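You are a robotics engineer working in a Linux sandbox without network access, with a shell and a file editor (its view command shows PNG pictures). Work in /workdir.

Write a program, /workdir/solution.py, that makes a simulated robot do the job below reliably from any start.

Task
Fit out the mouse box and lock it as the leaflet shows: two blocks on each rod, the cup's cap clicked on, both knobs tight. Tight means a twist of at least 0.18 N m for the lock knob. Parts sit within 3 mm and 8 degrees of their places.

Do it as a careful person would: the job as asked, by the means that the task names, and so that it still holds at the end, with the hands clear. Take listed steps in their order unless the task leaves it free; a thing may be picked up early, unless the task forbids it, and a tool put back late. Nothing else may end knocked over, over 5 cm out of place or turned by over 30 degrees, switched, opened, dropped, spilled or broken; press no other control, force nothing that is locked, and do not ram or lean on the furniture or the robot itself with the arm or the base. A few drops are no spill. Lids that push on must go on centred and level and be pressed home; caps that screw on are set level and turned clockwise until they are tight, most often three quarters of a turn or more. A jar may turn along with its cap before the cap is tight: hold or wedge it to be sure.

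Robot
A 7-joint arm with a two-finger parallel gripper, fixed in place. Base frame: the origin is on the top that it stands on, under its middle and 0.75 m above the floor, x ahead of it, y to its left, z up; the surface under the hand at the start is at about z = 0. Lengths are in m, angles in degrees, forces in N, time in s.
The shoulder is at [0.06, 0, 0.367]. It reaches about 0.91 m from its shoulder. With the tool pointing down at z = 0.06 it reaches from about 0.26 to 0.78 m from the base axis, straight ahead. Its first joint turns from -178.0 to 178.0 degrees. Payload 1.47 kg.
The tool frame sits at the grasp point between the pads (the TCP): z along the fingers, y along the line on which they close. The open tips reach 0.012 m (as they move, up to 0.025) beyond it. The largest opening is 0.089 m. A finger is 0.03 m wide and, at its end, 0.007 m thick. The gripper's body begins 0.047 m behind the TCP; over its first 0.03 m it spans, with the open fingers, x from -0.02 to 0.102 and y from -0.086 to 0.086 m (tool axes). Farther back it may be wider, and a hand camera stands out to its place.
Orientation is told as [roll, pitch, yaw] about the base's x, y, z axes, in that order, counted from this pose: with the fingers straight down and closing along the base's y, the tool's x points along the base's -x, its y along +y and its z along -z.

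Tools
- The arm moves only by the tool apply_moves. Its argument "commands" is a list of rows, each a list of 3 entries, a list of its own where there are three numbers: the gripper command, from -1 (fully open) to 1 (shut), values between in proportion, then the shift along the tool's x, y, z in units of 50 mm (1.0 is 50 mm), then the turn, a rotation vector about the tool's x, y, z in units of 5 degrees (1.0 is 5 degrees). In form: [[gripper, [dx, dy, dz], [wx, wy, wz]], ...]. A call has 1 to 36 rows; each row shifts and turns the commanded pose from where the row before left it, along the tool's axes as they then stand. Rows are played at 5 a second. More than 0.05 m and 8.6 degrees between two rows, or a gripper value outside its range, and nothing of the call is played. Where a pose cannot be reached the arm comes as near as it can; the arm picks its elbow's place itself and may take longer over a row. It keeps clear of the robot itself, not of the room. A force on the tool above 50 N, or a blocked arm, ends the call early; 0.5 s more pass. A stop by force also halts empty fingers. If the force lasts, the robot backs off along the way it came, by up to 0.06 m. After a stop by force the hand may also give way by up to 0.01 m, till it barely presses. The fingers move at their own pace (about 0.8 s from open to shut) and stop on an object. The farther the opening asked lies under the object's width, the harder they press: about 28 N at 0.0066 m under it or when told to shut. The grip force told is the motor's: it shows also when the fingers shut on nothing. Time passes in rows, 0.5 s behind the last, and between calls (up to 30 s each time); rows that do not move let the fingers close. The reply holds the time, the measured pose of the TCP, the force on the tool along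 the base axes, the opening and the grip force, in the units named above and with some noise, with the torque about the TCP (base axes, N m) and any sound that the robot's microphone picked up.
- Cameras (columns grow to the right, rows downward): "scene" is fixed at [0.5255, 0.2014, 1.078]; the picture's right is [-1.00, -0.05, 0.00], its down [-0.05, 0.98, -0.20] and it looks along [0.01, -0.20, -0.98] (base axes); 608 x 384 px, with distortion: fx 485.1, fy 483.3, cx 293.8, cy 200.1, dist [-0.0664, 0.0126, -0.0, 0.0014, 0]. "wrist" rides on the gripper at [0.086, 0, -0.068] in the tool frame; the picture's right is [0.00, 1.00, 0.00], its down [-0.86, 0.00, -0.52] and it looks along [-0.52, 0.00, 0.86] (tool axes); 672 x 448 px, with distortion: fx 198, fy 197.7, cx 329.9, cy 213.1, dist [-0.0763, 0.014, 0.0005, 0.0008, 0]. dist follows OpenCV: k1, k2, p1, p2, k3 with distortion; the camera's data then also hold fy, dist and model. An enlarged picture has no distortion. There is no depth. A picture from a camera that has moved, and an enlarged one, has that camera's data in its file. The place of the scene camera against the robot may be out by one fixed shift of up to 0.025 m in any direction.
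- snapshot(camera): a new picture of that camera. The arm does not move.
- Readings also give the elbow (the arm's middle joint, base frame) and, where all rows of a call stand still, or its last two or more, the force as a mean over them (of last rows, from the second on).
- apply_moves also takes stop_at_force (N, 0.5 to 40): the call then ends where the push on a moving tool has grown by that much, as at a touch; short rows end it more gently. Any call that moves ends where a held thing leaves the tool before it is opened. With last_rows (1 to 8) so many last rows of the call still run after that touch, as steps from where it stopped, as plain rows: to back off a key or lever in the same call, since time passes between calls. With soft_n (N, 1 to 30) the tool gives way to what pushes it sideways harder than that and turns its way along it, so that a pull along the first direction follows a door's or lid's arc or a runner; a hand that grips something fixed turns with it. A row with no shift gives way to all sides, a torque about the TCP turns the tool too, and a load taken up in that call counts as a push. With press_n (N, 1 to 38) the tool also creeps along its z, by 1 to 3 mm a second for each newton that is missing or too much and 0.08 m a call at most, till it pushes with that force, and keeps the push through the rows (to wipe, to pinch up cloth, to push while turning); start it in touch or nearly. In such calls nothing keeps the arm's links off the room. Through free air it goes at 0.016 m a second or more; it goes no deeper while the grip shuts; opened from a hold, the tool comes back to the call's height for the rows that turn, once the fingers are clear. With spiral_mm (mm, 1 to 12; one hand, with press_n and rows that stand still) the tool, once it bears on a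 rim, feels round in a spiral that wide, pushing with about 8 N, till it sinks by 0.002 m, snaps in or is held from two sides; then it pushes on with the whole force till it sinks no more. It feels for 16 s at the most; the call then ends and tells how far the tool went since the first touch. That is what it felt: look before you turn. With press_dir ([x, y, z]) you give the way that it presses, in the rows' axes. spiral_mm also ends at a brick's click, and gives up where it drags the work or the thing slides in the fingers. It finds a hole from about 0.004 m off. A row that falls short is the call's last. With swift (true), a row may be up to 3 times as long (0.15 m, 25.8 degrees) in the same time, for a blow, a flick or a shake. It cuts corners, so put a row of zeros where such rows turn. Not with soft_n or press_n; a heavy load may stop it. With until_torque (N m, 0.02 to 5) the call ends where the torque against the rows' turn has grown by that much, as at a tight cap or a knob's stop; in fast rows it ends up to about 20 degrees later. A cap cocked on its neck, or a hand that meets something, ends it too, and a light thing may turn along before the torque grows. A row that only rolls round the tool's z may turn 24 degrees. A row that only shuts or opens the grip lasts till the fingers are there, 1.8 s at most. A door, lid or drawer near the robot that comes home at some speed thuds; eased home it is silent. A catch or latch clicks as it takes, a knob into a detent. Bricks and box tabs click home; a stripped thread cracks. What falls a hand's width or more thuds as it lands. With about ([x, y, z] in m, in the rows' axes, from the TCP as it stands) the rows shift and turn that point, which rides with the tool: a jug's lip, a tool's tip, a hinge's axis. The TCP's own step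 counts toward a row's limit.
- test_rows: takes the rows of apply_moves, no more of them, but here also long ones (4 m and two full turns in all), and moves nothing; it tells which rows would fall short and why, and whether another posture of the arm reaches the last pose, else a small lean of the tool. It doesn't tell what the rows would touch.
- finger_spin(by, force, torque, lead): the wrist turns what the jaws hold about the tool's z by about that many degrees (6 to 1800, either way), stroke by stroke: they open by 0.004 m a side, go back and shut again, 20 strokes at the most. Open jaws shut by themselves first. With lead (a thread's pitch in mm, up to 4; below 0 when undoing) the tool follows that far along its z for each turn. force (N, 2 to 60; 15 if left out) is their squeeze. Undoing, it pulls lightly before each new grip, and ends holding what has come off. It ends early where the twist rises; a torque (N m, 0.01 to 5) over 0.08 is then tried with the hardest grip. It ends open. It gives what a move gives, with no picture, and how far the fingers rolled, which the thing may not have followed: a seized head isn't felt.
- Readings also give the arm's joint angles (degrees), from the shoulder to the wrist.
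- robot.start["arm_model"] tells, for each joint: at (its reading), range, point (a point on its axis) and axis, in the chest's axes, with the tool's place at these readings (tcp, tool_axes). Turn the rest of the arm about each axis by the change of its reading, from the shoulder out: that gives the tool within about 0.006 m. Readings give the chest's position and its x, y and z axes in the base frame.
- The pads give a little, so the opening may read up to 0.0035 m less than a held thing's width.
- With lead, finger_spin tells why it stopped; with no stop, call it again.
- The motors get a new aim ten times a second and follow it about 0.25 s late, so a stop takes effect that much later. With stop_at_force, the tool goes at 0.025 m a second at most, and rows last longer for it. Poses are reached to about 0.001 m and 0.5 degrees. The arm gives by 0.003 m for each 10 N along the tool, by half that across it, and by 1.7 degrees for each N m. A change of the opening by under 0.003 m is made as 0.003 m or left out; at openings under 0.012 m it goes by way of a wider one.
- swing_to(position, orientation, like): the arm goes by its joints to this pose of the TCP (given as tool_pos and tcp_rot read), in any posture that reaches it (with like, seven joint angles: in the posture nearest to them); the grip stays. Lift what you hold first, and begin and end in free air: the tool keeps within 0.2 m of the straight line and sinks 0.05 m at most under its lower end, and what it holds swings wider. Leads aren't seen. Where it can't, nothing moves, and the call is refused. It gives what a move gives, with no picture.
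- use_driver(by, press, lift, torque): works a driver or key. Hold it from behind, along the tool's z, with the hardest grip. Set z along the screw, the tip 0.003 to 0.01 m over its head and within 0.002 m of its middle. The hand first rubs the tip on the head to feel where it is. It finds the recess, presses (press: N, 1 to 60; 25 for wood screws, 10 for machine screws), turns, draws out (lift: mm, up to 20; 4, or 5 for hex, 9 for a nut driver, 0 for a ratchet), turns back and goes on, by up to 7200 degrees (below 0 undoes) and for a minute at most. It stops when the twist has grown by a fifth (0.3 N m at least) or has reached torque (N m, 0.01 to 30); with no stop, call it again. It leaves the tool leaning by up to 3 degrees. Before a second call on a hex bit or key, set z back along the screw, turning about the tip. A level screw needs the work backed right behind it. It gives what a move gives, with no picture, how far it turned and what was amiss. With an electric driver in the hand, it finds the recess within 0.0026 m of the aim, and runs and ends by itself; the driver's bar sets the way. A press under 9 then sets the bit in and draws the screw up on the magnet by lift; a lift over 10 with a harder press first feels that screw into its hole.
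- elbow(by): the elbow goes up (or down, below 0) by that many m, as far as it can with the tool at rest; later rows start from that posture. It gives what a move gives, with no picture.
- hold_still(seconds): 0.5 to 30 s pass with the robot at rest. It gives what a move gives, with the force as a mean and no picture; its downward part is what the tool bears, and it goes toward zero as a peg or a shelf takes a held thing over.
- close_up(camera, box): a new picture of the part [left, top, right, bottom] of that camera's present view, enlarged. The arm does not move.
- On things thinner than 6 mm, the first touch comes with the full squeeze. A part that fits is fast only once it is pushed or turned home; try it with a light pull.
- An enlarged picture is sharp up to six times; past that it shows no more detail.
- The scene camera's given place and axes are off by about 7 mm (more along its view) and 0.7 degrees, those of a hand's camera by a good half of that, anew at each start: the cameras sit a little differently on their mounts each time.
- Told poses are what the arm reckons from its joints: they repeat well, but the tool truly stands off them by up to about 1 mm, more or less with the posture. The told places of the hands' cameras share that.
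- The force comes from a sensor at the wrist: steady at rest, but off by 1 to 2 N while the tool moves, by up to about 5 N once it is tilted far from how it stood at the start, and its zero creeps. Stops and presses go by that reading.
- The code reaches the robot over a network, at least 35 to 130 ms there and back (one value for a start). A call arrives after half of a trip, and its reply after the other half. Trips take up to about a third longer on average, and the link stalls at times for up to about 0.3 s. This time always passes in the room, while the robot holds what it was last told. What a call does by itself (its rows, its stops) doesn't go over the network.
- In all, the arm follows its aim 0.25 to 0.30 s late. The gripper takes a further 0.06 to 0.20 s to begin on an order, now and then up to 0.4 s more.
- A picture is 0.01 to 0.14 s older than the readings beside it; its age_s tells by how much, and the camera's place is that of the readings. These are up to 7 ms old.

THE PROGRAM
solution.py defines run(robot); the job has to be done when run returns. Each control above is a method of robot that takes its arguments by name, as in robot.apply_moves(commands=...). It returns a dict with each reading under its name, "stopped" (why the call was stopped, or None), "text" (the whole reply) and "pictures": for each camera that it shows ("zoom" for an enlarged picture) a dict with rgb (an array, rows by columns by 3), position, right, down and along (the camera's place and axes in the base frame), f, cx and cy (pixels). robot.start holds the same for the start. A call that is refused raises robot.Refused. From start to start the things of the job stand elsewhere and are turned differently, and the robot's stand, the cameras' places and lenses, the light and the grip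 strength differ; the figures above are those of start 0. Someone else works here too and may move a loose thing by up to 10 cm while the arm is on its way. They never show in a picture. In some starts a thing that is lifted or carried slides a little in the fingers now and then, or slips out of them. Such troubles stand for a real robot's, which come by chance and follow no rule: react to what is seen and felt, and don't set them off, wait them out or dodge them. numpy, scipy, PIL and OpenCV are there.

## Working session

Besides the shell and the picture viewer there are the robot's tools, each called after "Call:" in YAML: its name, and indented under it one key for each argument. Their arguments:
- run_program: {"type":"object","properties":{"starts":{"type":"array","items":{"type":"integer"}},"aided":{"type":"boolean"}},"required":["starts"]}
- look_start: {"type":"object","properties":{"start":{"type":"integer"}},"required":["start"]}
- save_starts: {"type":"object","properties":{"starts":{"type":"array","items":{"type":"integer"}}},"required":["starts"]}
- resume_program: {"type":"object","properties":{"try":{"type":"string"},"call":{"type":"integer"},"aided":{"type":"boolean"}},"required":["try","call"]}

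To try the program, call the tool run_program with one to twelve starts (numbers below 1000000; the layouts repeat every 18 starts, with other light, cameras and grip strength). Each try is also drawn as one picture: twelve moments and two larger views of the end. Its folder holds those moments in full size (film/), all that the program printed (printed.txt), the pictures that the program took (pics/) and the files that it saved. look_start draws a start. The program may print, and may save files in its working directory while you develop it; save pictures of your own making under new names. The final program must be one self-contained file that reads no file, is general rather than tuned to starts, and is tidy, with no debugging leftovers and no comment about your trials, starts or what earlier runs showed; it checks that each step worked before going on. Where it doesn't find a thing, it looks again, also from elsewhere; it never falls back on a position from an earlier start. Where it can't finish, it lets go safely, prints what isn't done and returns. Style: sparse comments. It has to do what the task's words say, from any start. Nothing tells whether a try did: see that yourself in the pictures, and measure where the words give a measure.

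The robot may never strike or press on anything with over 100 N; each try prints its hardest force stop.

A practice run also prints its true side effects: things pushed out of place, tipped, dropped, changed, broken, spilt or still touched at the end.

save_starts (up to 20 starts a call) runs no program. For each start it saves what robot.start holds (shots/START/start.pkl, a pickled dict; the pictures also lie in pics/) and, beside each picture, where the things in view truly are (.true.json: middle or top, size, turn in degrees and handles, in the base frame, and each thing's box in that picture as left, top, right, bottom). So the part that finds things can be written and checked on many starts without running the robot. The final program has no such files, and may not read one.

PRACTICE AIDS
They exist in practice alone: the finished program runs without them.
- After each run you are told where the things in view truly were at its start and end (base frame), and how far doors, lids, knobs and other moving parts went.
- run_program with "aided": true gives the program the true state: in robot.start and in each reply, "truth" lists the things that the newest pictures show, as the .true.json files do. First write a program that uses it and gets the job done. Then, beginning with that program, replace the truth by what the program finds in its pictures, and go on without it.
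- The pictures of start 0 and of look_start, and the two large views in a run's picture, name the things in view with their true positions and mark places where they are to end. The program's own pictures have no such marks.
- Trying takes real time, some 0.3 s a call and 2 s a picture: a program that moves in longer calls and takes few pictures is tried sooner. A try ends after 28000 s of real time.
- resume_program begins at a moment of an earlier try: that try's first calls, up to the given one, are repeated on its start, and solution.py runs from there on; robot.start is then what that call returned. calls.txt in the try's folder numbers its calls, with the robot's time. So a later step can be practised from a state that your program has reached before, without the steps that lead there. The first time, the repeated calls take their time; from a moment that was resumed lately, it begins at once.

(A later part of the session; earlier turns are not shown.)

```bash
cd /workdir && sed -n 330,620p dev/src/60_job.py; cat dev/trace.py dev/drop.py dev/t_hunt.py
```

```text
        pick, width = plan.pick, plan.grip.width
        above = moved(pick.tool, 0.02 * way_out(pick.tool))
        arm.opening = pick.opening
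        hover = moved(above, 0.025 * UP)
        if np.linalg.norm(turn_vector(hover[:3, :3].T @ arm.tool[:3, :3])) > 12:
            self.go(hover)
        arm.settle(hover)
        arm.follow(line(hover, above, 0.005) + line(above, pick.tool, 0.003), stop_at_force=8)
        short = arm.tool[2, 3] - pick.tool[2, 3]
        if short < 0.003:
            if arm.reading['stopped']:
                arm.shift(0.0012 * UP)
            arm.grip(0)
            self.held, self.width = part, width
            self.in_hand = Body(kind, inverse(arm.tool) @ part.pose)
            if -0.0036 < arm.gap - width < 0.002 and self.look_in_hand(arm.look(part.at, kind.size.max() / 2 + 0.02, part), False):
                arm.shift(0.016 * (part.axis if kind in (ROD, BAFFLE) and part.tilt < 35 else UP), 0.005)
                self.check_hold()
                return plan
            self.held, self.in_hand = None, None
            arm.grip(pick.opening)
        arm.follow(line(arm.tool, above, 0.01) + [hover])
        self.lose(part, 'was not between the fingers')

    def look_in_hand(self, view, may_have_slid):
        """Measures the held part, which shifts as the fingers close and may slide later; tells whether it was made out."""
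        part, relief, side = self.held, self.relief(), view.tool[:3, 1]
        part.pose = view.tool @ self.in_hand.pose
        if len(contours(part, view, relief)[0]) < 20:
            return True
        sight, pads = unit(across(part.at - view.eye, side)), apply(view.tool, 0.015 * UP)
        axes, trials = np.c_[sight, side, np.cross(sight, side)], [(0, part.pose)]
        if may_have_slid:
            slides = grid(range(-12, 13, 4), [0], range(-12, 13, 3)) @ axes.T
            if part.kind is ROD:  # too thin for its size to tell its distance
                slides = np.outer(range(-14, 14, 2), way_out(view.tool))
            trials += [(0.06 + 0.002 * abs(slide[2]) + 0.008 * apart(slide, 0), moved(part.pose, slide * MM))
                       for slide in slides if np.linalg.norm(slide) < 14.5]
            trials += [(0.28, rigid(turn(by * side), pads) @ moved(part.pose, -pads)) for by in (-14, -7, 7, 14)]
        best = -1, part.pose
        for doubt, pose in sorted(trials, key=lambda trial: trial[0]):
            if best[0] < 0.95 - doubt:
                view.held = Body(part.kind, pose)
                shift = (0.3 if part.kind is ROD else 1.5 if doubt else 0.7, 1, 1)
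                tilt = (0.5, 1, 1.5) if doubt or not may_have_slid else 0.3
                quality = fit(view.held, [view], relief, axes * shift, view.tool[:3, :3] * tilt, (2, 1.5, 1, 0.5)) - doubt
                best = max(best, (quality, view.held.pose), key=lambda result: result[0])
        view.held = part
        if best[0] < 0.65 * part.kind.sure:
            return False
        part.pose, self.in_hand.pose = best[1], inverse(view.tool) @ best[1]
        return True

    def deliver(self, plan):
        """Carries the held part to the plan's seat, sets it in and lets go."""
        arm, part, seat = self.arm, self.held, plan.seat
        place = plan.goal.stand(plan.grip)
        lie = max(plan.goal.poses, key=lambda pose: (pose * (place.tool @ self.in_hand.pose))[:3, :3].sum())
        anchor = self.anchor(seat)
        lie = inverse(anchor.pose) @ lie

        def goal():
            return anchor.pose @ lie @ inverse(self.in_hand.pose)

        for spiral in (4, 5, 7, 7):
            self.go(moved(goal(), (seat.entry + HOVER) * UP))
            view = arm.look(apply(arm.tool, self.in_hand.at) - 0.01 * UP, part.kind.size.max() / 2 + 0.035, part)
            if not self.look_in_hand(view, True) and seat.entry:
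                raise Trouble(f'the {part.kind.name} cannot be made out in the hand')
            if anchor is self.box and part.kind not in (LID, KNOB):
                self.track_box(view)
            if apart(goal()[:3, 3], arm.tool[:3, 3]) < 0.015:
                mouth = self.mouth(seat, view, apply(goal(), self.in_hand.at))
                if self.set_down(seat, moved(goal(), mouth * (seat.guide is not ROD)), mouth * (seat.guide is ROD), spiral):
                    break
                arm.shift(max(0.0, goal()[2, 3] + seat.entry + HOVER - arm.tool[2, 3]) * UP, 0.01)
                self.check_hold()
        else:
            raise Trouble(f'the {part.kind.name} does not go in')
        self.let_go(place.opening)
        if not seat.entry:
            self.lose(part, 'was set down to be gripped anew')
        pose = anchor.pose @ lie
        self.confirm(part, moved(pose, np.clip(part.at[2] - pose[2, 3], seat.proud / 2, seat.proud) * UP))

    def mouth(self, seat, view, centre):
        """How far the top of the seat's guide lies off the seat's middle."""
        guide = next((body for body in self.parts + self.fixtures if body.kind is seat.guide and apart(body.at, centre) < 0.01), None)
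        if guide is None:
            return np.zeros(3)
        if guide.kind in (STUD, CUP, ROD_HOLDER):
            trial = Body(guide.kind, guide.pose)
            if fit(trial, [view], self.relief(guide), (1.5, 1.5, 0.3), 0.1, (2, 1, 0.6)) > 0.5:
                guide.pose = trial.pose
        return (guide.top - centre) * [1, 1, 0]

    def set_down(self, seat, goal, offset, spiral):
        """Lowers the held part by feel, entering with an offset; tells whether it went in."""
        arm, force = self.arm, 5 if seat.kind is ROD else 7
        above, entry, engaged = (moved(goal, offset + (seat.entry + height) * UP) for height in (0.016, 0.003, -0.004))
        deepest = moved(goal, -0.005 * UP)
        arm.settle(above, 0.01)
        self.check_hold()
        arm.follow(line(above, entry, 0.004) + line(entry, engaged, 0.002) + line(engaged, deepest, 0.003), stop_at_force=force)
        allowed = max(seat.proud + 0.0027, 0.35 * seat.entry) if seat.entry else 0.03
        early, gained, searched = arm.tool[2, 3] - goal[2, 3] - seat.entry, 1.0, False
        for _ in range(7):
            self.check_hold()
            height = arm.tool[2, 3] - goal[2, 3]
            if height <= allowed or searched and gained < 0.7 * MM:
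                break
            if gained < 0.7 * MM:
                arm.follow([arm.tool] * 3, press_n=force + 3, spiral_mm=spiral, press_dir=(-arm.tool[2, :3]).tolist())
                searched = True
            else:
                arm.shift(-(height + 0.005) * UP, 0.002, stop_at_force=force)
            gained = height - (arm.tool[2, 3] - goal[2, 3])
        if arm.tool[2, 3] - goal[2, 3] <= allowed:
            return True
        if seat.kind is ROD and 0.002 < abs(early) < 0.012:  # the height of the touch tells how far it is from the camera
            sight = unit(self.in_hand.at - arm.camera[:3, 3])
            self.in_hand.pose = moved(self.in_hand.pose, sight * early / max(-arm.tool[2, :3] @ sight, 0.5))
        return False

    def let_go(self, opening):
        arm = self.arm
        self.held.pose = arm.tool @ self.in_hand.pose
        self.held, self.in_hand = None, None
        arm.grip(opening)
        clear = moved(arm.tool, 0.02 * way_out(arm.tool))
        arm.follow(line(arm.tool, clear, 0.01) + line(clear, moved(clear, 0.035 * UP), 0.02))

    def confirm(self, part, pose):
        """Checks by sight that a part sits in a pose."""
        arm, kind, at = self.arm, part.kind, pose[:3, 3]
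        half, anchor = kind.size.max() / 2 + 0.035, self.anchor(part)
        part.pose, pose = pose, inverse(anchor.pose) @ pose
        if arm.tool[2, 3] > 0.125:
            arm.grip(FULL_GAP)
        for direction in (None,) * (kind is not BAFFLE) + self.sight_lines(part):
            view = arm.look(at, half) if direction is None else self.view(at, max(0.18, 2 * half), half, direction)
            if anchor is self.box and kind not in (LID, KNOB):
                self.track_box(view)
            part.pose = anchor.pose @ pose
            if self.refit(part, view, 2) > kind.sure and apart(part.at, apply(anchor.pose, pose[:3, 3])) < 0.003:
                return
        self.lose(part, 'is not where it was put')

    def fill(self, seat):
        loose = self.loose(seat.kind)
        if not loose:
            raise Lost(f'no {seat.kind.name} is in sight', seat.kind, seat.at)
        part = min(loose, key=lambda part: self.plan(part, seat).cost - 30 * self.on_box(part) + apart(part.at, seat.at))
        self.deliver(self.fetch(part, seat))

    def press(self, part, seat, forces):
        """Sets the closed fingertips on a part with each of some forces; tells whether it clicked, and notes its height."""
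        arm, heard = self.arm, False
        below = [other for other in self.parts if apart(other.at, part.at) < 0.01]
        tool = self.stand_over(np.r_[part.at[:2], seat.at[2] + part.kind.size[2] / 2], 0, below)
        self.go(moved(tool, 0.04 * UP))
        arm.grip(0)
        arm.settle(moved(tool, (seat.proud + 0.006) * UP))
        for force in forces:
            arm.shift(tool[:3, 3] - (0.004 + 0.0004 * force) * UP - arm.tool[:3, 3], 0.002 if force > 5 else 0.001, stop_at_force=force)
            heard |= 'snap' in arm.reading['text'] or 'click' in arm.reading['text']
            proud = arm.tool[2, 3] - tool[2, 3]
            arm.shift(0.006 * UP)
        arm.shift(0.05 * UP)
        part.pose = moved(part.pose, (seat.at[2] + proud - part.at[2]) * UP)
        return heard

    def click_on(self, cap, seat):
        heard = self.press(cap, seat, (30, 3))
        self.confirm(cap, cap.pose)
        if not heard and cap.at[2] - seat.at[2] > 0.0005:
            raise Trouble('the cap did not click on')

    def tighten(self, knob, seat):
        arm = self.arm
        tool = self.stand_over(knob.top - 0.01 * UP, KNOB.size[0], [knob])
        arm.opening = KNOB.size[0] + 0.012
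        self.go(moved(tool, 0.03 * UP))
        arm.settle(moved(tool, 0.02 * UP))
        arm.shift(-0.02 * UP, 0.004, stop_at_force=8)
        for _ in range(5):
            arm.reading = self.robot.finger_spin(by=1080, force=15, torque=TIGHT, lead=1.0)
            if arm.reading['stopped']:
                break
        tight = 'twist' in (arm.reading['stopped'] or '')
        arm.grip(KNOB.size[0] + 0.012)
        arm.shift(0.03 * UP)
        self.press(knob, seat, (3,))
        if not tight or knob.at[2] - seat.at[2] > 0.002:
            self.confirm(knob, knob.pose)
            raise Trouble('the knob is not tight')

    def check_inside(self):
        """A last look at what the lid will hide."""
        view = self.view(apply(self.box.pose, 0.06 * UP), 0.2, 0.09)
        self.track_box(view)
        for part in [part for part in self.parts if self.on_box(part) and part.kind in (BAFFLE, BLOCK, CAP)]:
            covered = any(other.kind is BLOCK and apart(other.at, part.at) < 0.01 and other.at[2] > part.at[2] for other in self.parts)
            if not covered and self.refit(Body(part.kind, part.pose), view, 2) < 0.45:
                self.confirm(part, part.pose)
        self.checked = True

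    def open_seats(self):
        return [seat for seat in self.seats() if not self.sitter(seat) or seat.proud and self.sitter(seat) not in self.driven]

    def step(self, seat):
        part = self.sitter(seat)
        if self.arm.flipped:
            self.arm.unwind()
        if part:
            (self.click_on if part.kind is CAP else self.tighten)(part, seat)
            self.driven.add(part)
        elif seat.kind is LID and not self.checked:
            self.check_inside()
        else:
            self.fill(seat)

    def put_down(self):
        """Sets whatever the hand holds in a holder or on a free spot, or failing that on what lies below."""
        part, relief = self.held, self.relief()
        grip = Grip(inverse(self.in_hand.pose), self.width, 0.0, 0)
        goals = [(detour, stop, Approach(self.arm, part.kind, stop.pose, relief, grip.hand[None, :3, :3], stop.any_heading))
                 for detour, stop in self.stops(part, relief)]
        detour, stop, goal = min(goals, key=lambda goal: goal[0] + goal[2].stand(grip).cost)
        try:
            if goal.stand(grip).tool is not None:
                return self.deliver(Plan(detour, part, grip, stop, None, goal))
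            self.go(moved(self.arm.tool, (stop.at - apply(self.arm.tool, self.in_hand.at)) * [1, 1, 0]))
        except Lost:
            raise
        except Trouble as trouble:
            print(trouble)
        self.arm.shift(-self.arm.tool[2, 3] * UP, 0.004, stop_at_force=5)
        self.check_hold()
        self.let_go(min(self.width + 0.012, FULL_GAP))
        self.lose(part, 'was put down')

    def recover(self, trouble):
        """Empties the hand and finds what has been lost; tells whether the job can go on."""
        lost = None
        for _ in range(4):
            print(trouble)
            lost = trouble if isinstance(trouble, Lost) else lost
            try:
                if self.held:
                    self.put_down()
                elif lost:
                    self.hunt(lost.kind, lost.near)
                return True
            except Missing as missing:
                print(missing)
                return False
            except Trouble as another:
                trouble = another
        return False

    def work(self):
        self.find_box()
        self.survey()
        fewest, steps = len(self.seats()) + 1, 0
        while (seats := self.open_seats()) and steps < 9:
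            fewest, steps = min(fewest, len(seats)), 1 if len(seats) < fewest else steps + 1
            try:
                self.step(seats[0])
            except Trouble as trouble:
                if not self.recover(trouble):
                    return


def run(robot):
    job = Job(robot)
    try:
        job.work()
    except (Trouble, robot.Refused) as trouble:
        job.recover(trouble)
    job.arm.shift(max(0.0, 0.25 - job.arm.tool[2, 3]) * UP, 0.03)
    job.arm.grip(FULL_GAP)
    left = [seat.kind.name for seat in job.open_seats()]
    print('Not done: ' + ', '.join(left) if left else 'The box is fitted out and locked.')


# ======== development tracer (not part of the final program)
import resource, pickle, time, traceback, builtins
np.set_printoptions(precision=1, suppress=True, linewidth=200)
_NAMES = {'baffle': 'baffle', 'rod': 'bait rod', 'block': 'bait block', 'cup': 'lure cup', 'cap': 'vented cap', 'knob': 'lock knob', 'lid': 'box lid'}
class _T: n = 0; truth = None; job = None; views = []; f = None; depth = 0; t0 = 0; notes = []; drop = None; carries = 0; cap = 900
def _log(*a):
    builtins.print('%3d %4.0f' % (_T.n, time.process_time()), ' ' * _T.depth, *a, file=_T.f, flush=True)
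def print(*a):
    _log('PRINT', *a); builtins.print('[%d]' % _T.n, *a)
class _Proxy:
    def __init__(s, r): s._r = r; s.start = r.start; s.Refused = r.Refused
    def __getattr__(s, n):
        fn = getattr(s._r, n)
        def call(**k):
            if _T.n > _T.cap: raise RuntimeError('call cap')
            r = _inject(fn, n, k) if n == 'apply_moves' and _T.drop else fn(**k); _T.n += 1
            if n == 'close_up' and r.get('truth') is not None: t = r['truth']; _T.truth = t['things'] if isinstance(t, dict) else t
            if n == 'test_rows':
                if 'would fall short' in r: _log('test_rows', r['text'][:200].replace('\n', ' '))
            elif n != 'close_up':
                ex = [x for x in r['text'].split('\n') if x.split(':')[0] not in ('clock', 'tool_pos', 'tcp_rot', 'contact_force', 'torque', 'finger_gap', 'finger_force', 'joint angles', 'elbow', 'chest position', 'chest axes', "joints allow a turn about the tool's z of")]
                p = apply(_T.job.arm.base, r['tool_pos']) * 1e3
                _log('.', n[:5], len(k.get('commands', [])), {a: b for a, b in k.items() if a not in ('commands', 'press_dir')} or '', p, 'F', r['contact_force'], 'gap %.1f' % (r['finger_gap'] * 1e3), 'J', np.round(r['joint angles']).astype(int).tolist(), 'el %.2f' % r['elbow'][2], ex or '')
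            return r
        return call
def _inject(fn, n, k): return fn(**k)
def _err(b):
    if not _T.truth or b.kind.name not in _NAMES: return ''
    B = _T.job.arm.base; c = [(apply(B, t['centre']) - (0.010 * UP if b.kind is LID else 0), t) for t in _T.truth if t['name'] == _NAMES[b.kind.name]]
    if not c: return 'truth none'
    p, t = min(c, key=lambda c: np.linalg.norm(c[0] - b.at)); return 'err %s tilt %s' % ((b.at - p) * 1e3, t.get('tilt'))
def _b(b): return '%s %s tilt %.1f %s' % (b.kind.name, b.at * 1e3, b.tilt, _err(b))
def _wrap(cls, name, before=None, after=None):
    fn = getattr(cls, name)
    def w(s, *a, **k):
        if before: _log(name, before(s, *a, **k)); _T.depth += 1
        try: r = fn(s, *a, **k)
        finally: _T.depth -= bool(before)
        if after: _log(name, '->', after(s, r, *a, **k))
        return r
    setattr(cls, name, w)
def _look(s, v, *a, **k):
    j = _T.job
    _T.views.append(dict(n=_T.n, base=s.base.copy(), mount=s.mount.copy(), tool=v.tool, gap=v.gap, truth=_T.truth, box=j.box.pose, caller=[f.name for f in traceback.extract_stack()[-9:] if f.name not in ('w', '_look', '<lambda>')],
                         parts=[(b.kind.name, b.pose.copy(), b is j.held) for b in j.parts + j.fixtures], in_hand=j.in_hand.pose.copy() if j.in_hand else None))
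    pickle.dump(_T.views, open('views.pkl', 'wb')); return 'pic %d f %.0f' % (_T.n, v.f)
_wrap(Arm, 'look', None, _look)
_wrap(Job, 'survey_box', lambda s, r: r[:3, 3], lambda s, r, *a: '%s base %s yaw %.2f tilt %s mount %s %s' % (r, inverse(s.arm.base)[:3, 3] * 1e3, -turn_vector(s.arm.base[:3, :3])[2], turn_vector(s.box.pose[:3, :3]) * 10, s.arm.mount[:3, 3] * 1e3, turn_vector(s.arm.mount[:3, :3])))
_wrap(Job, 'track_box', None, lambda s, r, v: '%s %.2f q %.2f' % (s.box.at * 1e3, turn_vector(s.box.pose[:3, :3])[2], match(s.box, [v], s.relief())))
_wrap(Search, 'best', None, lambda s, r, R, at, up, c: '%s %s n=%d ' % (s.kind.name, 'standing' if up else 'fallen', len(at)) + '; '.join('%.2f %s t%.0f' % (q, (b.at * 1e3).round(), b.tilt) for q, b in r[:6]))
_wrap(Job, 'press', None, lambda s, r, b, seat, f: '%s proud %.1f' % (r, (b.at[2] - seat.at[2]) * 1e3))
_wrap(Job, 'verify', None, lambda s, r, b: r)
_wrap(Job, 'note', None, lambda s, r, b: _b(b))
_wrap(Job, 'refit', None, lambda s, r, b, *a: '%.2f %s' % (r, _b(b)))
_wrap(Job, 'look_in_hand', None, lambda s, r, v, j: '%s %.2f hand %s axis %s %s' % (r, match(s.held, [v], s.relief()), s.in_hand.at * 1e3, s.in_hand.pose[:3, 2] * 57.3, _b(s.held)))
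_wrap(Job, 'reachable', None, lambda s, p, *a: 'cost %.1f to %s w %.0f in hand %s lean %.0f open %.0f/%.0f' % (p.cost, p.seat.at * 1e3, p.grip.width * 1e3, inverse(p.grip.hand)[:3, 3] * 1e3, angle(p.pick.tool[:3, 2], -UP), p.pick.opening * 1e3, p.goal.stand(p.grip).opening * 1e3))
_wrap(Job, 'mouth', None, lambda s, r, *a: r * 1e3)
_wrap(Job, 'set_down', lambda s, seat, g, o, sp: g[:3, 3] * 1e3, lambda s, r, seat, g, o, sp: '%s off %s' % (r, (s.arm.tool[:3, 3] - g[:3, 3]) * 1e3))
for _n in ('fetch', 'confirm', 'click_on', 'tighten'): _wrap(Job, _n, lambda s, b, *a: _b(b))
_wrap(Job, 'deliver', lambda s, p: p.part.kind.name)
_wrap(Job, 'hunt', lambda s, k, p: (k.name, p * 1e3), lambda s, r, k, p: _b(s.parts[-1]))
_wrap(Job, 'inspect', lambda s, k, p, r: (k.name, p * 1e3, r), lambda s, r, *a: r and _b(r))
for _n in ('survey', 'check_inside', 'put_down'): _wrap(Job, _n, lambda s: '')
_init = Job.__init__
def _new(s, robot): _T.job = s; _init(s, robot)
Job.__init__ = _new
_run = run
def run(robot):
    _T.f = open('log.txt', 'w')
    try: _run(_Proxy(robot))
    except Exception: _log(traceback.format_exc()); builtins.print(traceback.format_exc()[-700:])
    builtins.print('calls', _T.n, 'pics', len(_T.views), 'cpu %.0f' % time.process_time(), 'rss', resource.getrusage(resource.RUSAGE_SELF).ru_maxrss // 1024)


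# ======== drop injector (development only)
_DROP = dict(baffle=0.5, rod=0.7, block=0.3, cup=0.6, cap=0.6, lid=0.3, knob=0.5)
_T.cap = 1700; _T.rng = None; _T.done = set(); _T.skip = set()
def _key(seat): return seat.kind.name, int(round(seat.at[0] / 0.06)), int(round(seat.at[2] / 0.016 - 0.2)) * (seat.kind is BLOCK)
def _inject(fn, n, k):
    if 'go' not in [f.name for f in traceback.extract_stack()[-6:]] or not _T.job.held: return fn(**k)
    rows = k['commands']; f = _T.drop; _T.drop = None
    i = int(f * len(rows)); o = float(np.clip(1 - 2 * (_T.job.width + 0.016) / FULL_GAP, -1, 1)); z = [[0, 0, 0], [0, 0, 0]]
    rows = rows[:i] + [[o, *r[1:]] for r in (rows[i:] + [[0, *z]] * 3)[:3]] + [[1.0, *z]] * 4
    _log('INJECT', _T.job.held.kind.name, '%.2f' % f); builtins.print('[%d] INJECT %s %.2f' % (_T.n, _T.job.held.kind.name, f))
    if len(rows) > 36: fn(commands=rows[:-8]); _T.n += 1; rows = rows[-8:]
    r = fn(commands=rows); r['stopped'] = 'left the tool'; return r
_deliver = Job.deliver
def _dl(s, plan):
    if _T.rng is None: _T.rng = np.random.default_rng(int(s.robot.start['pictures']['wrist']['rgb'].astype(np.int64).sum()))
    key = _key(plan.seat)
    if s.on_box(plan.seat) and key not in _T.done:
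        _T.done.add(key)
        if _T.rng.random() < _DROP.get(plan.part.kind.name, 0): _T.drop = float(max(_T.rng.uniform(0.05, 1), _T.rng.uniform(-0.5, 1)))
    return _deliver(s, plan)
Job.deliver = _dl
_open = Job.open_seats
Job.open_seats = lambda s: [seat for seat in _open(s) if _key(seat) not in _T.skip]
def _work(self):
    self.find_box(); self.survey()
    last, steps = None, 0
    while (seats := self.open_seats()):
        steps = steps + 1 if last == _key(seats[0]) else 1; last = _key(seats[0]); ok = steps < 6
        if ok:
            try: self.step(seats[0])
            except Trouble as trouble: ok = self.recover(trouble)
        if not ok:
            print('GIVEN UP', last); _T.skip.add(last)
            if last[0] in ('rod', 'block'): _T.skip |= {_key(s) for s in self.seats() if s.kind is BLOCK and _key(s)[1] == last[1]}
            if last[0] == 'cup': _T.skip.add(('cap', 0, 0))
            if last[0] == 'lid' or self.held: return
            self.checked = True
Job.work = _work
import sys,re; sys.path.insert(0,'/workdir/dev')
from rv import *
from multiprocessing import Pool
def cases(prefix):
    for d in sorted(glob.glob('/workdir/runs/%s*'%prefix)):
        r=Run(d); ns=sorted(r.V)
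        for l in open(d+'/log.txt'):
            m=re.search(r"inspect \('(\w+)', array\(\[(.*)\]\), ([\d.]+)\)",l)
            if m:
                n=int(l.split()[0]); vs=[k for k in ns if k>n][:3]; top=[k for k in ns if k<=n and r.V[k]['caller'][-2]=='hunt'][-1:]
                yield d,m.group(1),np.array(eval('['+m.group(2)+']'))*MM,float(m.group(3)),top+vs
def one(c):
    d,name,p,rad,vs=c; r=Run(d); kind=KINDS[name]; n=vs[-1]; t0=time.time()
    known=r.bodies(n); tr=[(q,t) for k in vs for _,q,t in r.truth(k,kind) if all(np.linalg.norm(q-b.at)>.007 for b in known if b.kind is kind)]
    known=[b for b in known if b.kind is not ROD or b.tilt<10]; rel=r.relief(n,known)
    seats=[replace(s,pose=r.V[n]['box']@s.pose) for s in leaflet() if s.kind is kind]; seats=[s for s in seats if apart(s.at,p)<rad+.03 and not any(s.holds(b) for b in known)]
    p=np.r_[p[:2],min(rel.under(p,5),FLOOR)+.01]
    f=Search(kind,[r.view(k) for k in vs],rel,known,p,max(rad,.045)).anyhow(seats)
    if not tr: return '%s %d %s no truth'%(d[-2:],n,name)
    q,t=min(tr,key=lambda x:apart(x[0],p)); inside=apart(q,p)<max(rad,.045)
    tol={LID:.01,BAFFLE:.007}.get(kind,.004); sure=min(kind.sure,.5)
    def dt(b): return min(abs(b.tilt-t['tilt']),abs(180-b.tilt-t['tilt']) if kind.either_way_up else 99)
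    good=[(s,b) for s,b in f if np.linalg.norm(b.at-q)<tol and dt(b)<12]; bad=[(s,b) for s,b in f if np.linalg.norm(b.at-q)>tol or dt(b)>12]
    g=good[0][0] if good else -1; b=bad[0][0] if bad else -1
    ok=(g>b and g>sure) if inside or g>b and g>sure else b<sure
    return '%s %s %3d %-6s %s true %s t%3d good %.2f %s bad %.2f %s  %.0fs'%('  ' if ok else 'XX',d[-2:],n,name,'in ' if inside else 'out',(q*1e3).round().astype(int),t['tilt'],g,'%s dt%.0f'%(((good[0][1].at-q)*1e3).round(1),dt(good[0][1])) if good else '',b,'%s t%.0f'%((bad[0][1].at*1e3).round().astype(int),bad[0][1].tilt) if bad else '',time.time()-t0)
if __name__=='__main__':
    cv2.setNumThreads(1)
    cs=[c for c in cases(sys.argv[1]) if len(sys.argv)<3 or c[1] in sys.argv[2:]]
    with Pool(int(__import__('os').environ.get('NP',4))) as P: res=P.map(one,cs,1)
    open('/workdir/dev/out/hunt.txt','w').write('\n'.join(res)+'\n'); print(len(res),'cases; wrong',sum(x.startswith('XX') for x in res))
```

```bash
cd /workdir && grep -E "rod|XX" dev/out/hunt.txt | cut -c1-170; cat dev/ed.py dev/build.sh dev/lg.sh; cat dev/rv.py
```

```text
   18 223 rod    out true [-39 -23  33] t 90 good -1.00  bad 0.12 [109  -7  84] t90  4s
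   18 235 rod    out true [-39 -23  33] t 90 good -1.00  bad 0.24 [ 40 199  18] t36  4s
   18 277 rod    out true [-39 -23  33] t 90 good -1.00  bad 0.28 [-16 200  20] t28  4s
   18 289 rod    out true [-39 -23  33] t 90 good -1.00  bad 0.30 [ 31 200  27] t14  5s
   18 327 rod    out true [-39 -23  33] t 90 good -1.00  bad 0.19 [-18 198  25] t27  4s
   18 342 rod    out true [-39 -23  33] t 90 good -1.00  bad 0.27 [ 32 200  26] t14  5s
   18 365 rod    out true [-39 -23  33] t 90 good -1.00  bad 0.17 [-18 199  23] t27  4s
   19 146 rod    out true [-83 -40  55] t  0 good -1.00  bad 0.12 [ 62 -31  56] t8  5s
   19 158 rod    out true [-83 -40  55] t  0 good -1.00  bad 0.29 [ 25 199  16] t40  5s
   19 170 rod    out true [-83 -40  55] t  0 good -1.00  bad 0.10 [-56 142  29] t0  5s
XX 19 192 rod    out true [-83 -40  55] t  0 good -1.00  bad 0.48 [ 23 211   7] t61  5s
   19 204 rod    out true [-83 -40  55] t  0 good -1.00  bad 0.11 [ 22 202   9] t73  5s
   20 126 rod    in  true [ 10 -37  39] t 76 good 0.61 [-1.3 -0.9  0.5] dt0 bad 0.44 [  9 -39  38] t90  5s
   20 138 rod    in  true [ 10 -37  39] t 76 good 0.62 [-1.1 -1.3  0.5] dt1 bad 0.52 [  9 -39  38] t90  5s
XX 20 169 rod    out true [168 181   8] t 90 good -1.00  bad 0.62 [ 38 204  23] t19  5s
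   20 202 rod    out true [168 181   8] t 90 good -1.00  bad 0.21 [-38 198  21] t35  4s
   20 215 rod    out true [168 181   8] t 90 good -1.00  bad 0.21 [ 67 142  29] t0  4s
   20 227 rod    out true [168 181   8] t 90 good -1.00  bad 0.17 [-42 201  17] t45  4s
XX 20 242 rod    out true [168 181   8] t 90 good -1.00  bad 0.54 [ 20 212   5] t67  5s
   20 254 rod    out true [168 181   8] t 90 good -1.00  bad 0.41 [ 35 211   9] t54  5s
XX 20 423 lid    in  true [172 -46  51] t 40 good -1.00  bad 0.41 [180  -6  53] t40  5s
   21 173 rod    out true [-54 -53  33] t 90 good -1.00  bad 0.05 [ 14 -20  34] t90  5s
XX 21 182 rod    out true [-54 -53  33] t 90 good -1.00  bad 0.43 [-134    2   40] t17  5s
   21 195 rod    out true [-54 -53  33] t 90 good -1.00  bad 0.11 [-39 195  23] t23  4s
   21 240 rod    out true [-54 -53  33] t 90 good -1.00  bad 0.34 [ 27 210   7] t56  4s
   21 253 rod    out true [-54 -53  33] t 90 good -1.00  bad 0.10 [-31 142  43] t0  5s
   21 278 rod    out true [-54 -53  33] t 90 good -1.00  bad 0.40 [ 28 203  24] t16  4s
   21 291 rod    out true [-54 -53  33] t 90 good -1.00  bad 0.27 [-39 202  18] t21  4s
   21 304 rod    out true [-54 -53  33] t 90 good -1.00  bad 0.33 [ 25 210   8] t54  4s
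   27 156 rod    in  true [ -4 -22  41] t 73 good 0.51 [-0.7 -0.7 -1.8] dt1 bad 0.45 [ -4 -23  39] t60  5s
   27 171 rod    out true [ -4 -22  41] t 73 good -1.00  bad 0.22 [100  76  28] t75  5s
   27 194 rod    out true [ -2 -26  40] t 76 good -1.00  bad 0.21 [ 44 199  20] t27  5s
XX 27 228 rod    out true [ -2 -26  40] t 76 good -1.00  bad 0.54 [ 39 204  26] t19  5s
   27 240 rod    out true [ -2 -26  40] t 76 good -1.00  bad 0.40 [ 38 201  26] t20  5s
   27 252 rod    out true [ -2 -26  40] t 76 good -1.00  bad 0.21 [-67 142  29] t0  4s
XX 27 264 rod    out true [ -2 -26  40] t 76 good -1.00  bad 0.60 [ 23 211   9] t56  5s
   27 288 rod    out true [ -2 -26  40] t 76 good -1.00  bad 0.16 [-52 143  29] t0  5s
def sub(f,a,b,n=1):
    import glob
    p=glob.glob('/workdir/dev/src/'+f+'*')[0] if f[0].isdigit() else '/workdir/dev/'+f
    s=open(p).read(); assert s.count(a)>=1,(f,a); assert n!=1 or s.count(a)==1,(f,a,s.count(a)); open(p,'w').write(s.replace(a,b))
def method(f,name,new):
    """replaces def name(...) up to the next def/class/section at the same or lower indent"""
    import glob,re
    p=glob.glob('/workdir/dev/src/'+f+'*')[0]; s=open(p).read()
    m=list(re.finditer(r'^( *)def %s\('%name,s,re.M)); assert len(m)==1,(name,len(m)); m=m[0]; ind=len(m.group(1))
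    e=re.compile(r'\n\n+(?= {0,%d}[^ \n])'%ind).search(s,m.end()); e=e.start() if e else len(s.rstrip())
    open(p,'w').write(s[:m.start()]+new.strip('\n')+s[e:] if new.strip() else s[:m.start()].rstrip('\n')+s[e:])
#!/bin/bash
cd /workdir; cat dev/src/*.py > dev/lib.py
if [ "$1" = final ]; then cp dev/lib.py solution.py; else cat dev/lib.py dev/trace.py $(for f in "$@"; do echo dev/$f.py; done) > solution.py; fi
python -c "import ast;ast.parse(open('solution.py').read())"
#!/bin/bash
# lg.sh run from to [all]
f=/workdir/runs/$1/log.txt; [ -f $f ] || f=$(ls -d /workdir/runs/$1*/log.txt | head -1)
awk -v a=$2 -v b=$3 '$1>=a && $1<=b' $f | grep -v "look ->" | grep -v "standing n=0" | if [ -z "$4" ]; then grep -v " \. appl.* el 0.[0-9]* $" | grep -v "mean force"; else cat; fi | sed 's/; the commanded pose.*//; s/the force on the tool changed by as much as was asked/F/' | cut -c1-${W:-210}
import sys; sys.path.insert(0,'/workdir/dev')
from lib import *; import pic,pickle,glob,time
np.set_printoptions(precision=2,suppress=True,linewidth=170)
KINDS={k.name:k for k in (BAFFLE,ROD,BLOCK,CUP,CAP,KNOB,LID,STUD,ROD_HOLDER,BAFFLE_HOLDER)}
NAMES={'baffle':BAFFLE,'bait rod':ROD,'bait block':BLOCK,'lure cup':CUP,'vented cap':CAP,'lock knob':KNOB,'box lid':LID}
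class Run:
    def __init__(s,d):
        s.d=d if d.startswith('/') else '/workdir/runs/'+d; s.V={v['n']:v for v in pickle.load(open(s.d+'/views.pkl','rb'))}
        fs=[f for f in sorted(glob.glob(s.d+'/pics/*_zoom.png'),key=lambda f:int(f.split('/')[-1].split('_')[0]))]; fs=fs[1:1+len(s.V)]
        for v,f in zip(s.V.values(),fs): v['file']=f
        s._bare=None
    def view(s,n):
        m=s.V[n]; v=View(pic.load(m['file']),m['base'],m['mount'],m['tool'],m['gap']); return v
    def bodies(s,n): return [Body(KINDS[k],p.copy()) for k,p,h in s.V[n]['parts'] if not h]
    def held(s,n):
        m=s.V[n]; return next((Body(KINDS[k],m['tool']@m['in_hand']) for k,p,h in m['parts'] if h),None)
    def bare(s,n):
        if s._bare is None: s._bare=Relief.bare(list(s.V.values())[-1]['base'])
        return s._bare
    def relief(s,n,bodies=None): return s.bare(n).plus([Body(BOX,s.V[n]['box']).cloud]+[b.cloud for b in (s.bodies(n) if bodies is None else bodies)])
    def truth(s,n,kind=None):
        m=s.V[n]; return [(NAMES[t['name']],apply(m['base'],t['centre'])-(.01*UP if t['name']=='box lid' else 0),t) for t in m['truth'] or [] if t['name'] in NAMES and kind in (None,NAMES[t['name']])]
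    def by(s,name): return [n for n,v in s.V.items() if name in v['caller'][-2:]]
def draw(v,bodies=(),relief=None,gam=.7,sc=1):
    im=cv2.resize((255*(v.rgb[:,:,::-1]/255.)**gam).astype(np.uint8),None,fx=sc,fy=sc,interpolation=cv2.INTER_CUBIC)
    for b in bodies:
        if b.kind.marks is None: continue
        P,_,rim=contours(b,v,relief or Relief(np.zeros(Relief.SHAPE,np.float32)-1))
        for u,r in zip(v.project(P),rim): cv2.circle(im,tuple(np.round((u+.5)*sc-.5).astype(int).tolist()),1,(255,0,255) if r else (0,255,255),-1)
    return im
def hits(v,b,rel,sc=2,w=300,h=900,gam=.7):
    im=draw(v,sc=sc,gam=gam); P,_,rim=contours(b,v,rel); Q,N,c=trace(b,v,rel,MM); ok=abs((N*(Q-v.eye)).sum(1))<max(.4*MM,1/v.scale(b.at))
    for pts,col in ((P,(0,0,255)),(Q[ok],(0,255,0))):
        for u in v.project(pts): cv2.circle(im,tuple(np.round((u+.5)*sc-.5).astype(int).tolist()),2,col,-1)
    u=(v.project(b.hull).max(0)+v.project(b.hull).min(0))/2*sc; im=np.pad(im,((900,900),(900,900),(0,0)))
    return im[int(u[1])+900-h//2:int(u[1])+900+h//2,int(u[0])+900-w//2:int(u[0])+900+w//2]
def sheet(ims,cols=3,w=560,out='/workdir/dev/out/a.png',labels=None):
    h=int(w*ims[0].shape[0]/ims[0].shape[1]); ims=[cv2.resize(i,(w,h),interpolation=cv2.INTER_AREA) for i in ims]
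    for i,l in zip(ims,labels or []): cv2.putText(i,str(l),(5,20),0,.6,(0,255,0),2)
    ims+=[ims[0]*0]*(-len(ims)%cols); cv2.imwrite(out,np.vstack([np.hstack(ims[i:i+cols]) for i in range(0,len(ims),cols)]))
if __name__=='__main__':
    r=Run(sys.argv[1]); ns=[int(a) for a in sys.argv[2:] if a.isdigit()]
    sheet([draw(r.view(n),(r.bodies(n)+[b for b in [r.held(n)] if b])*('plain' not in sys.argv)) for n in ns],min(3,len(ns)),labels=ns)
```

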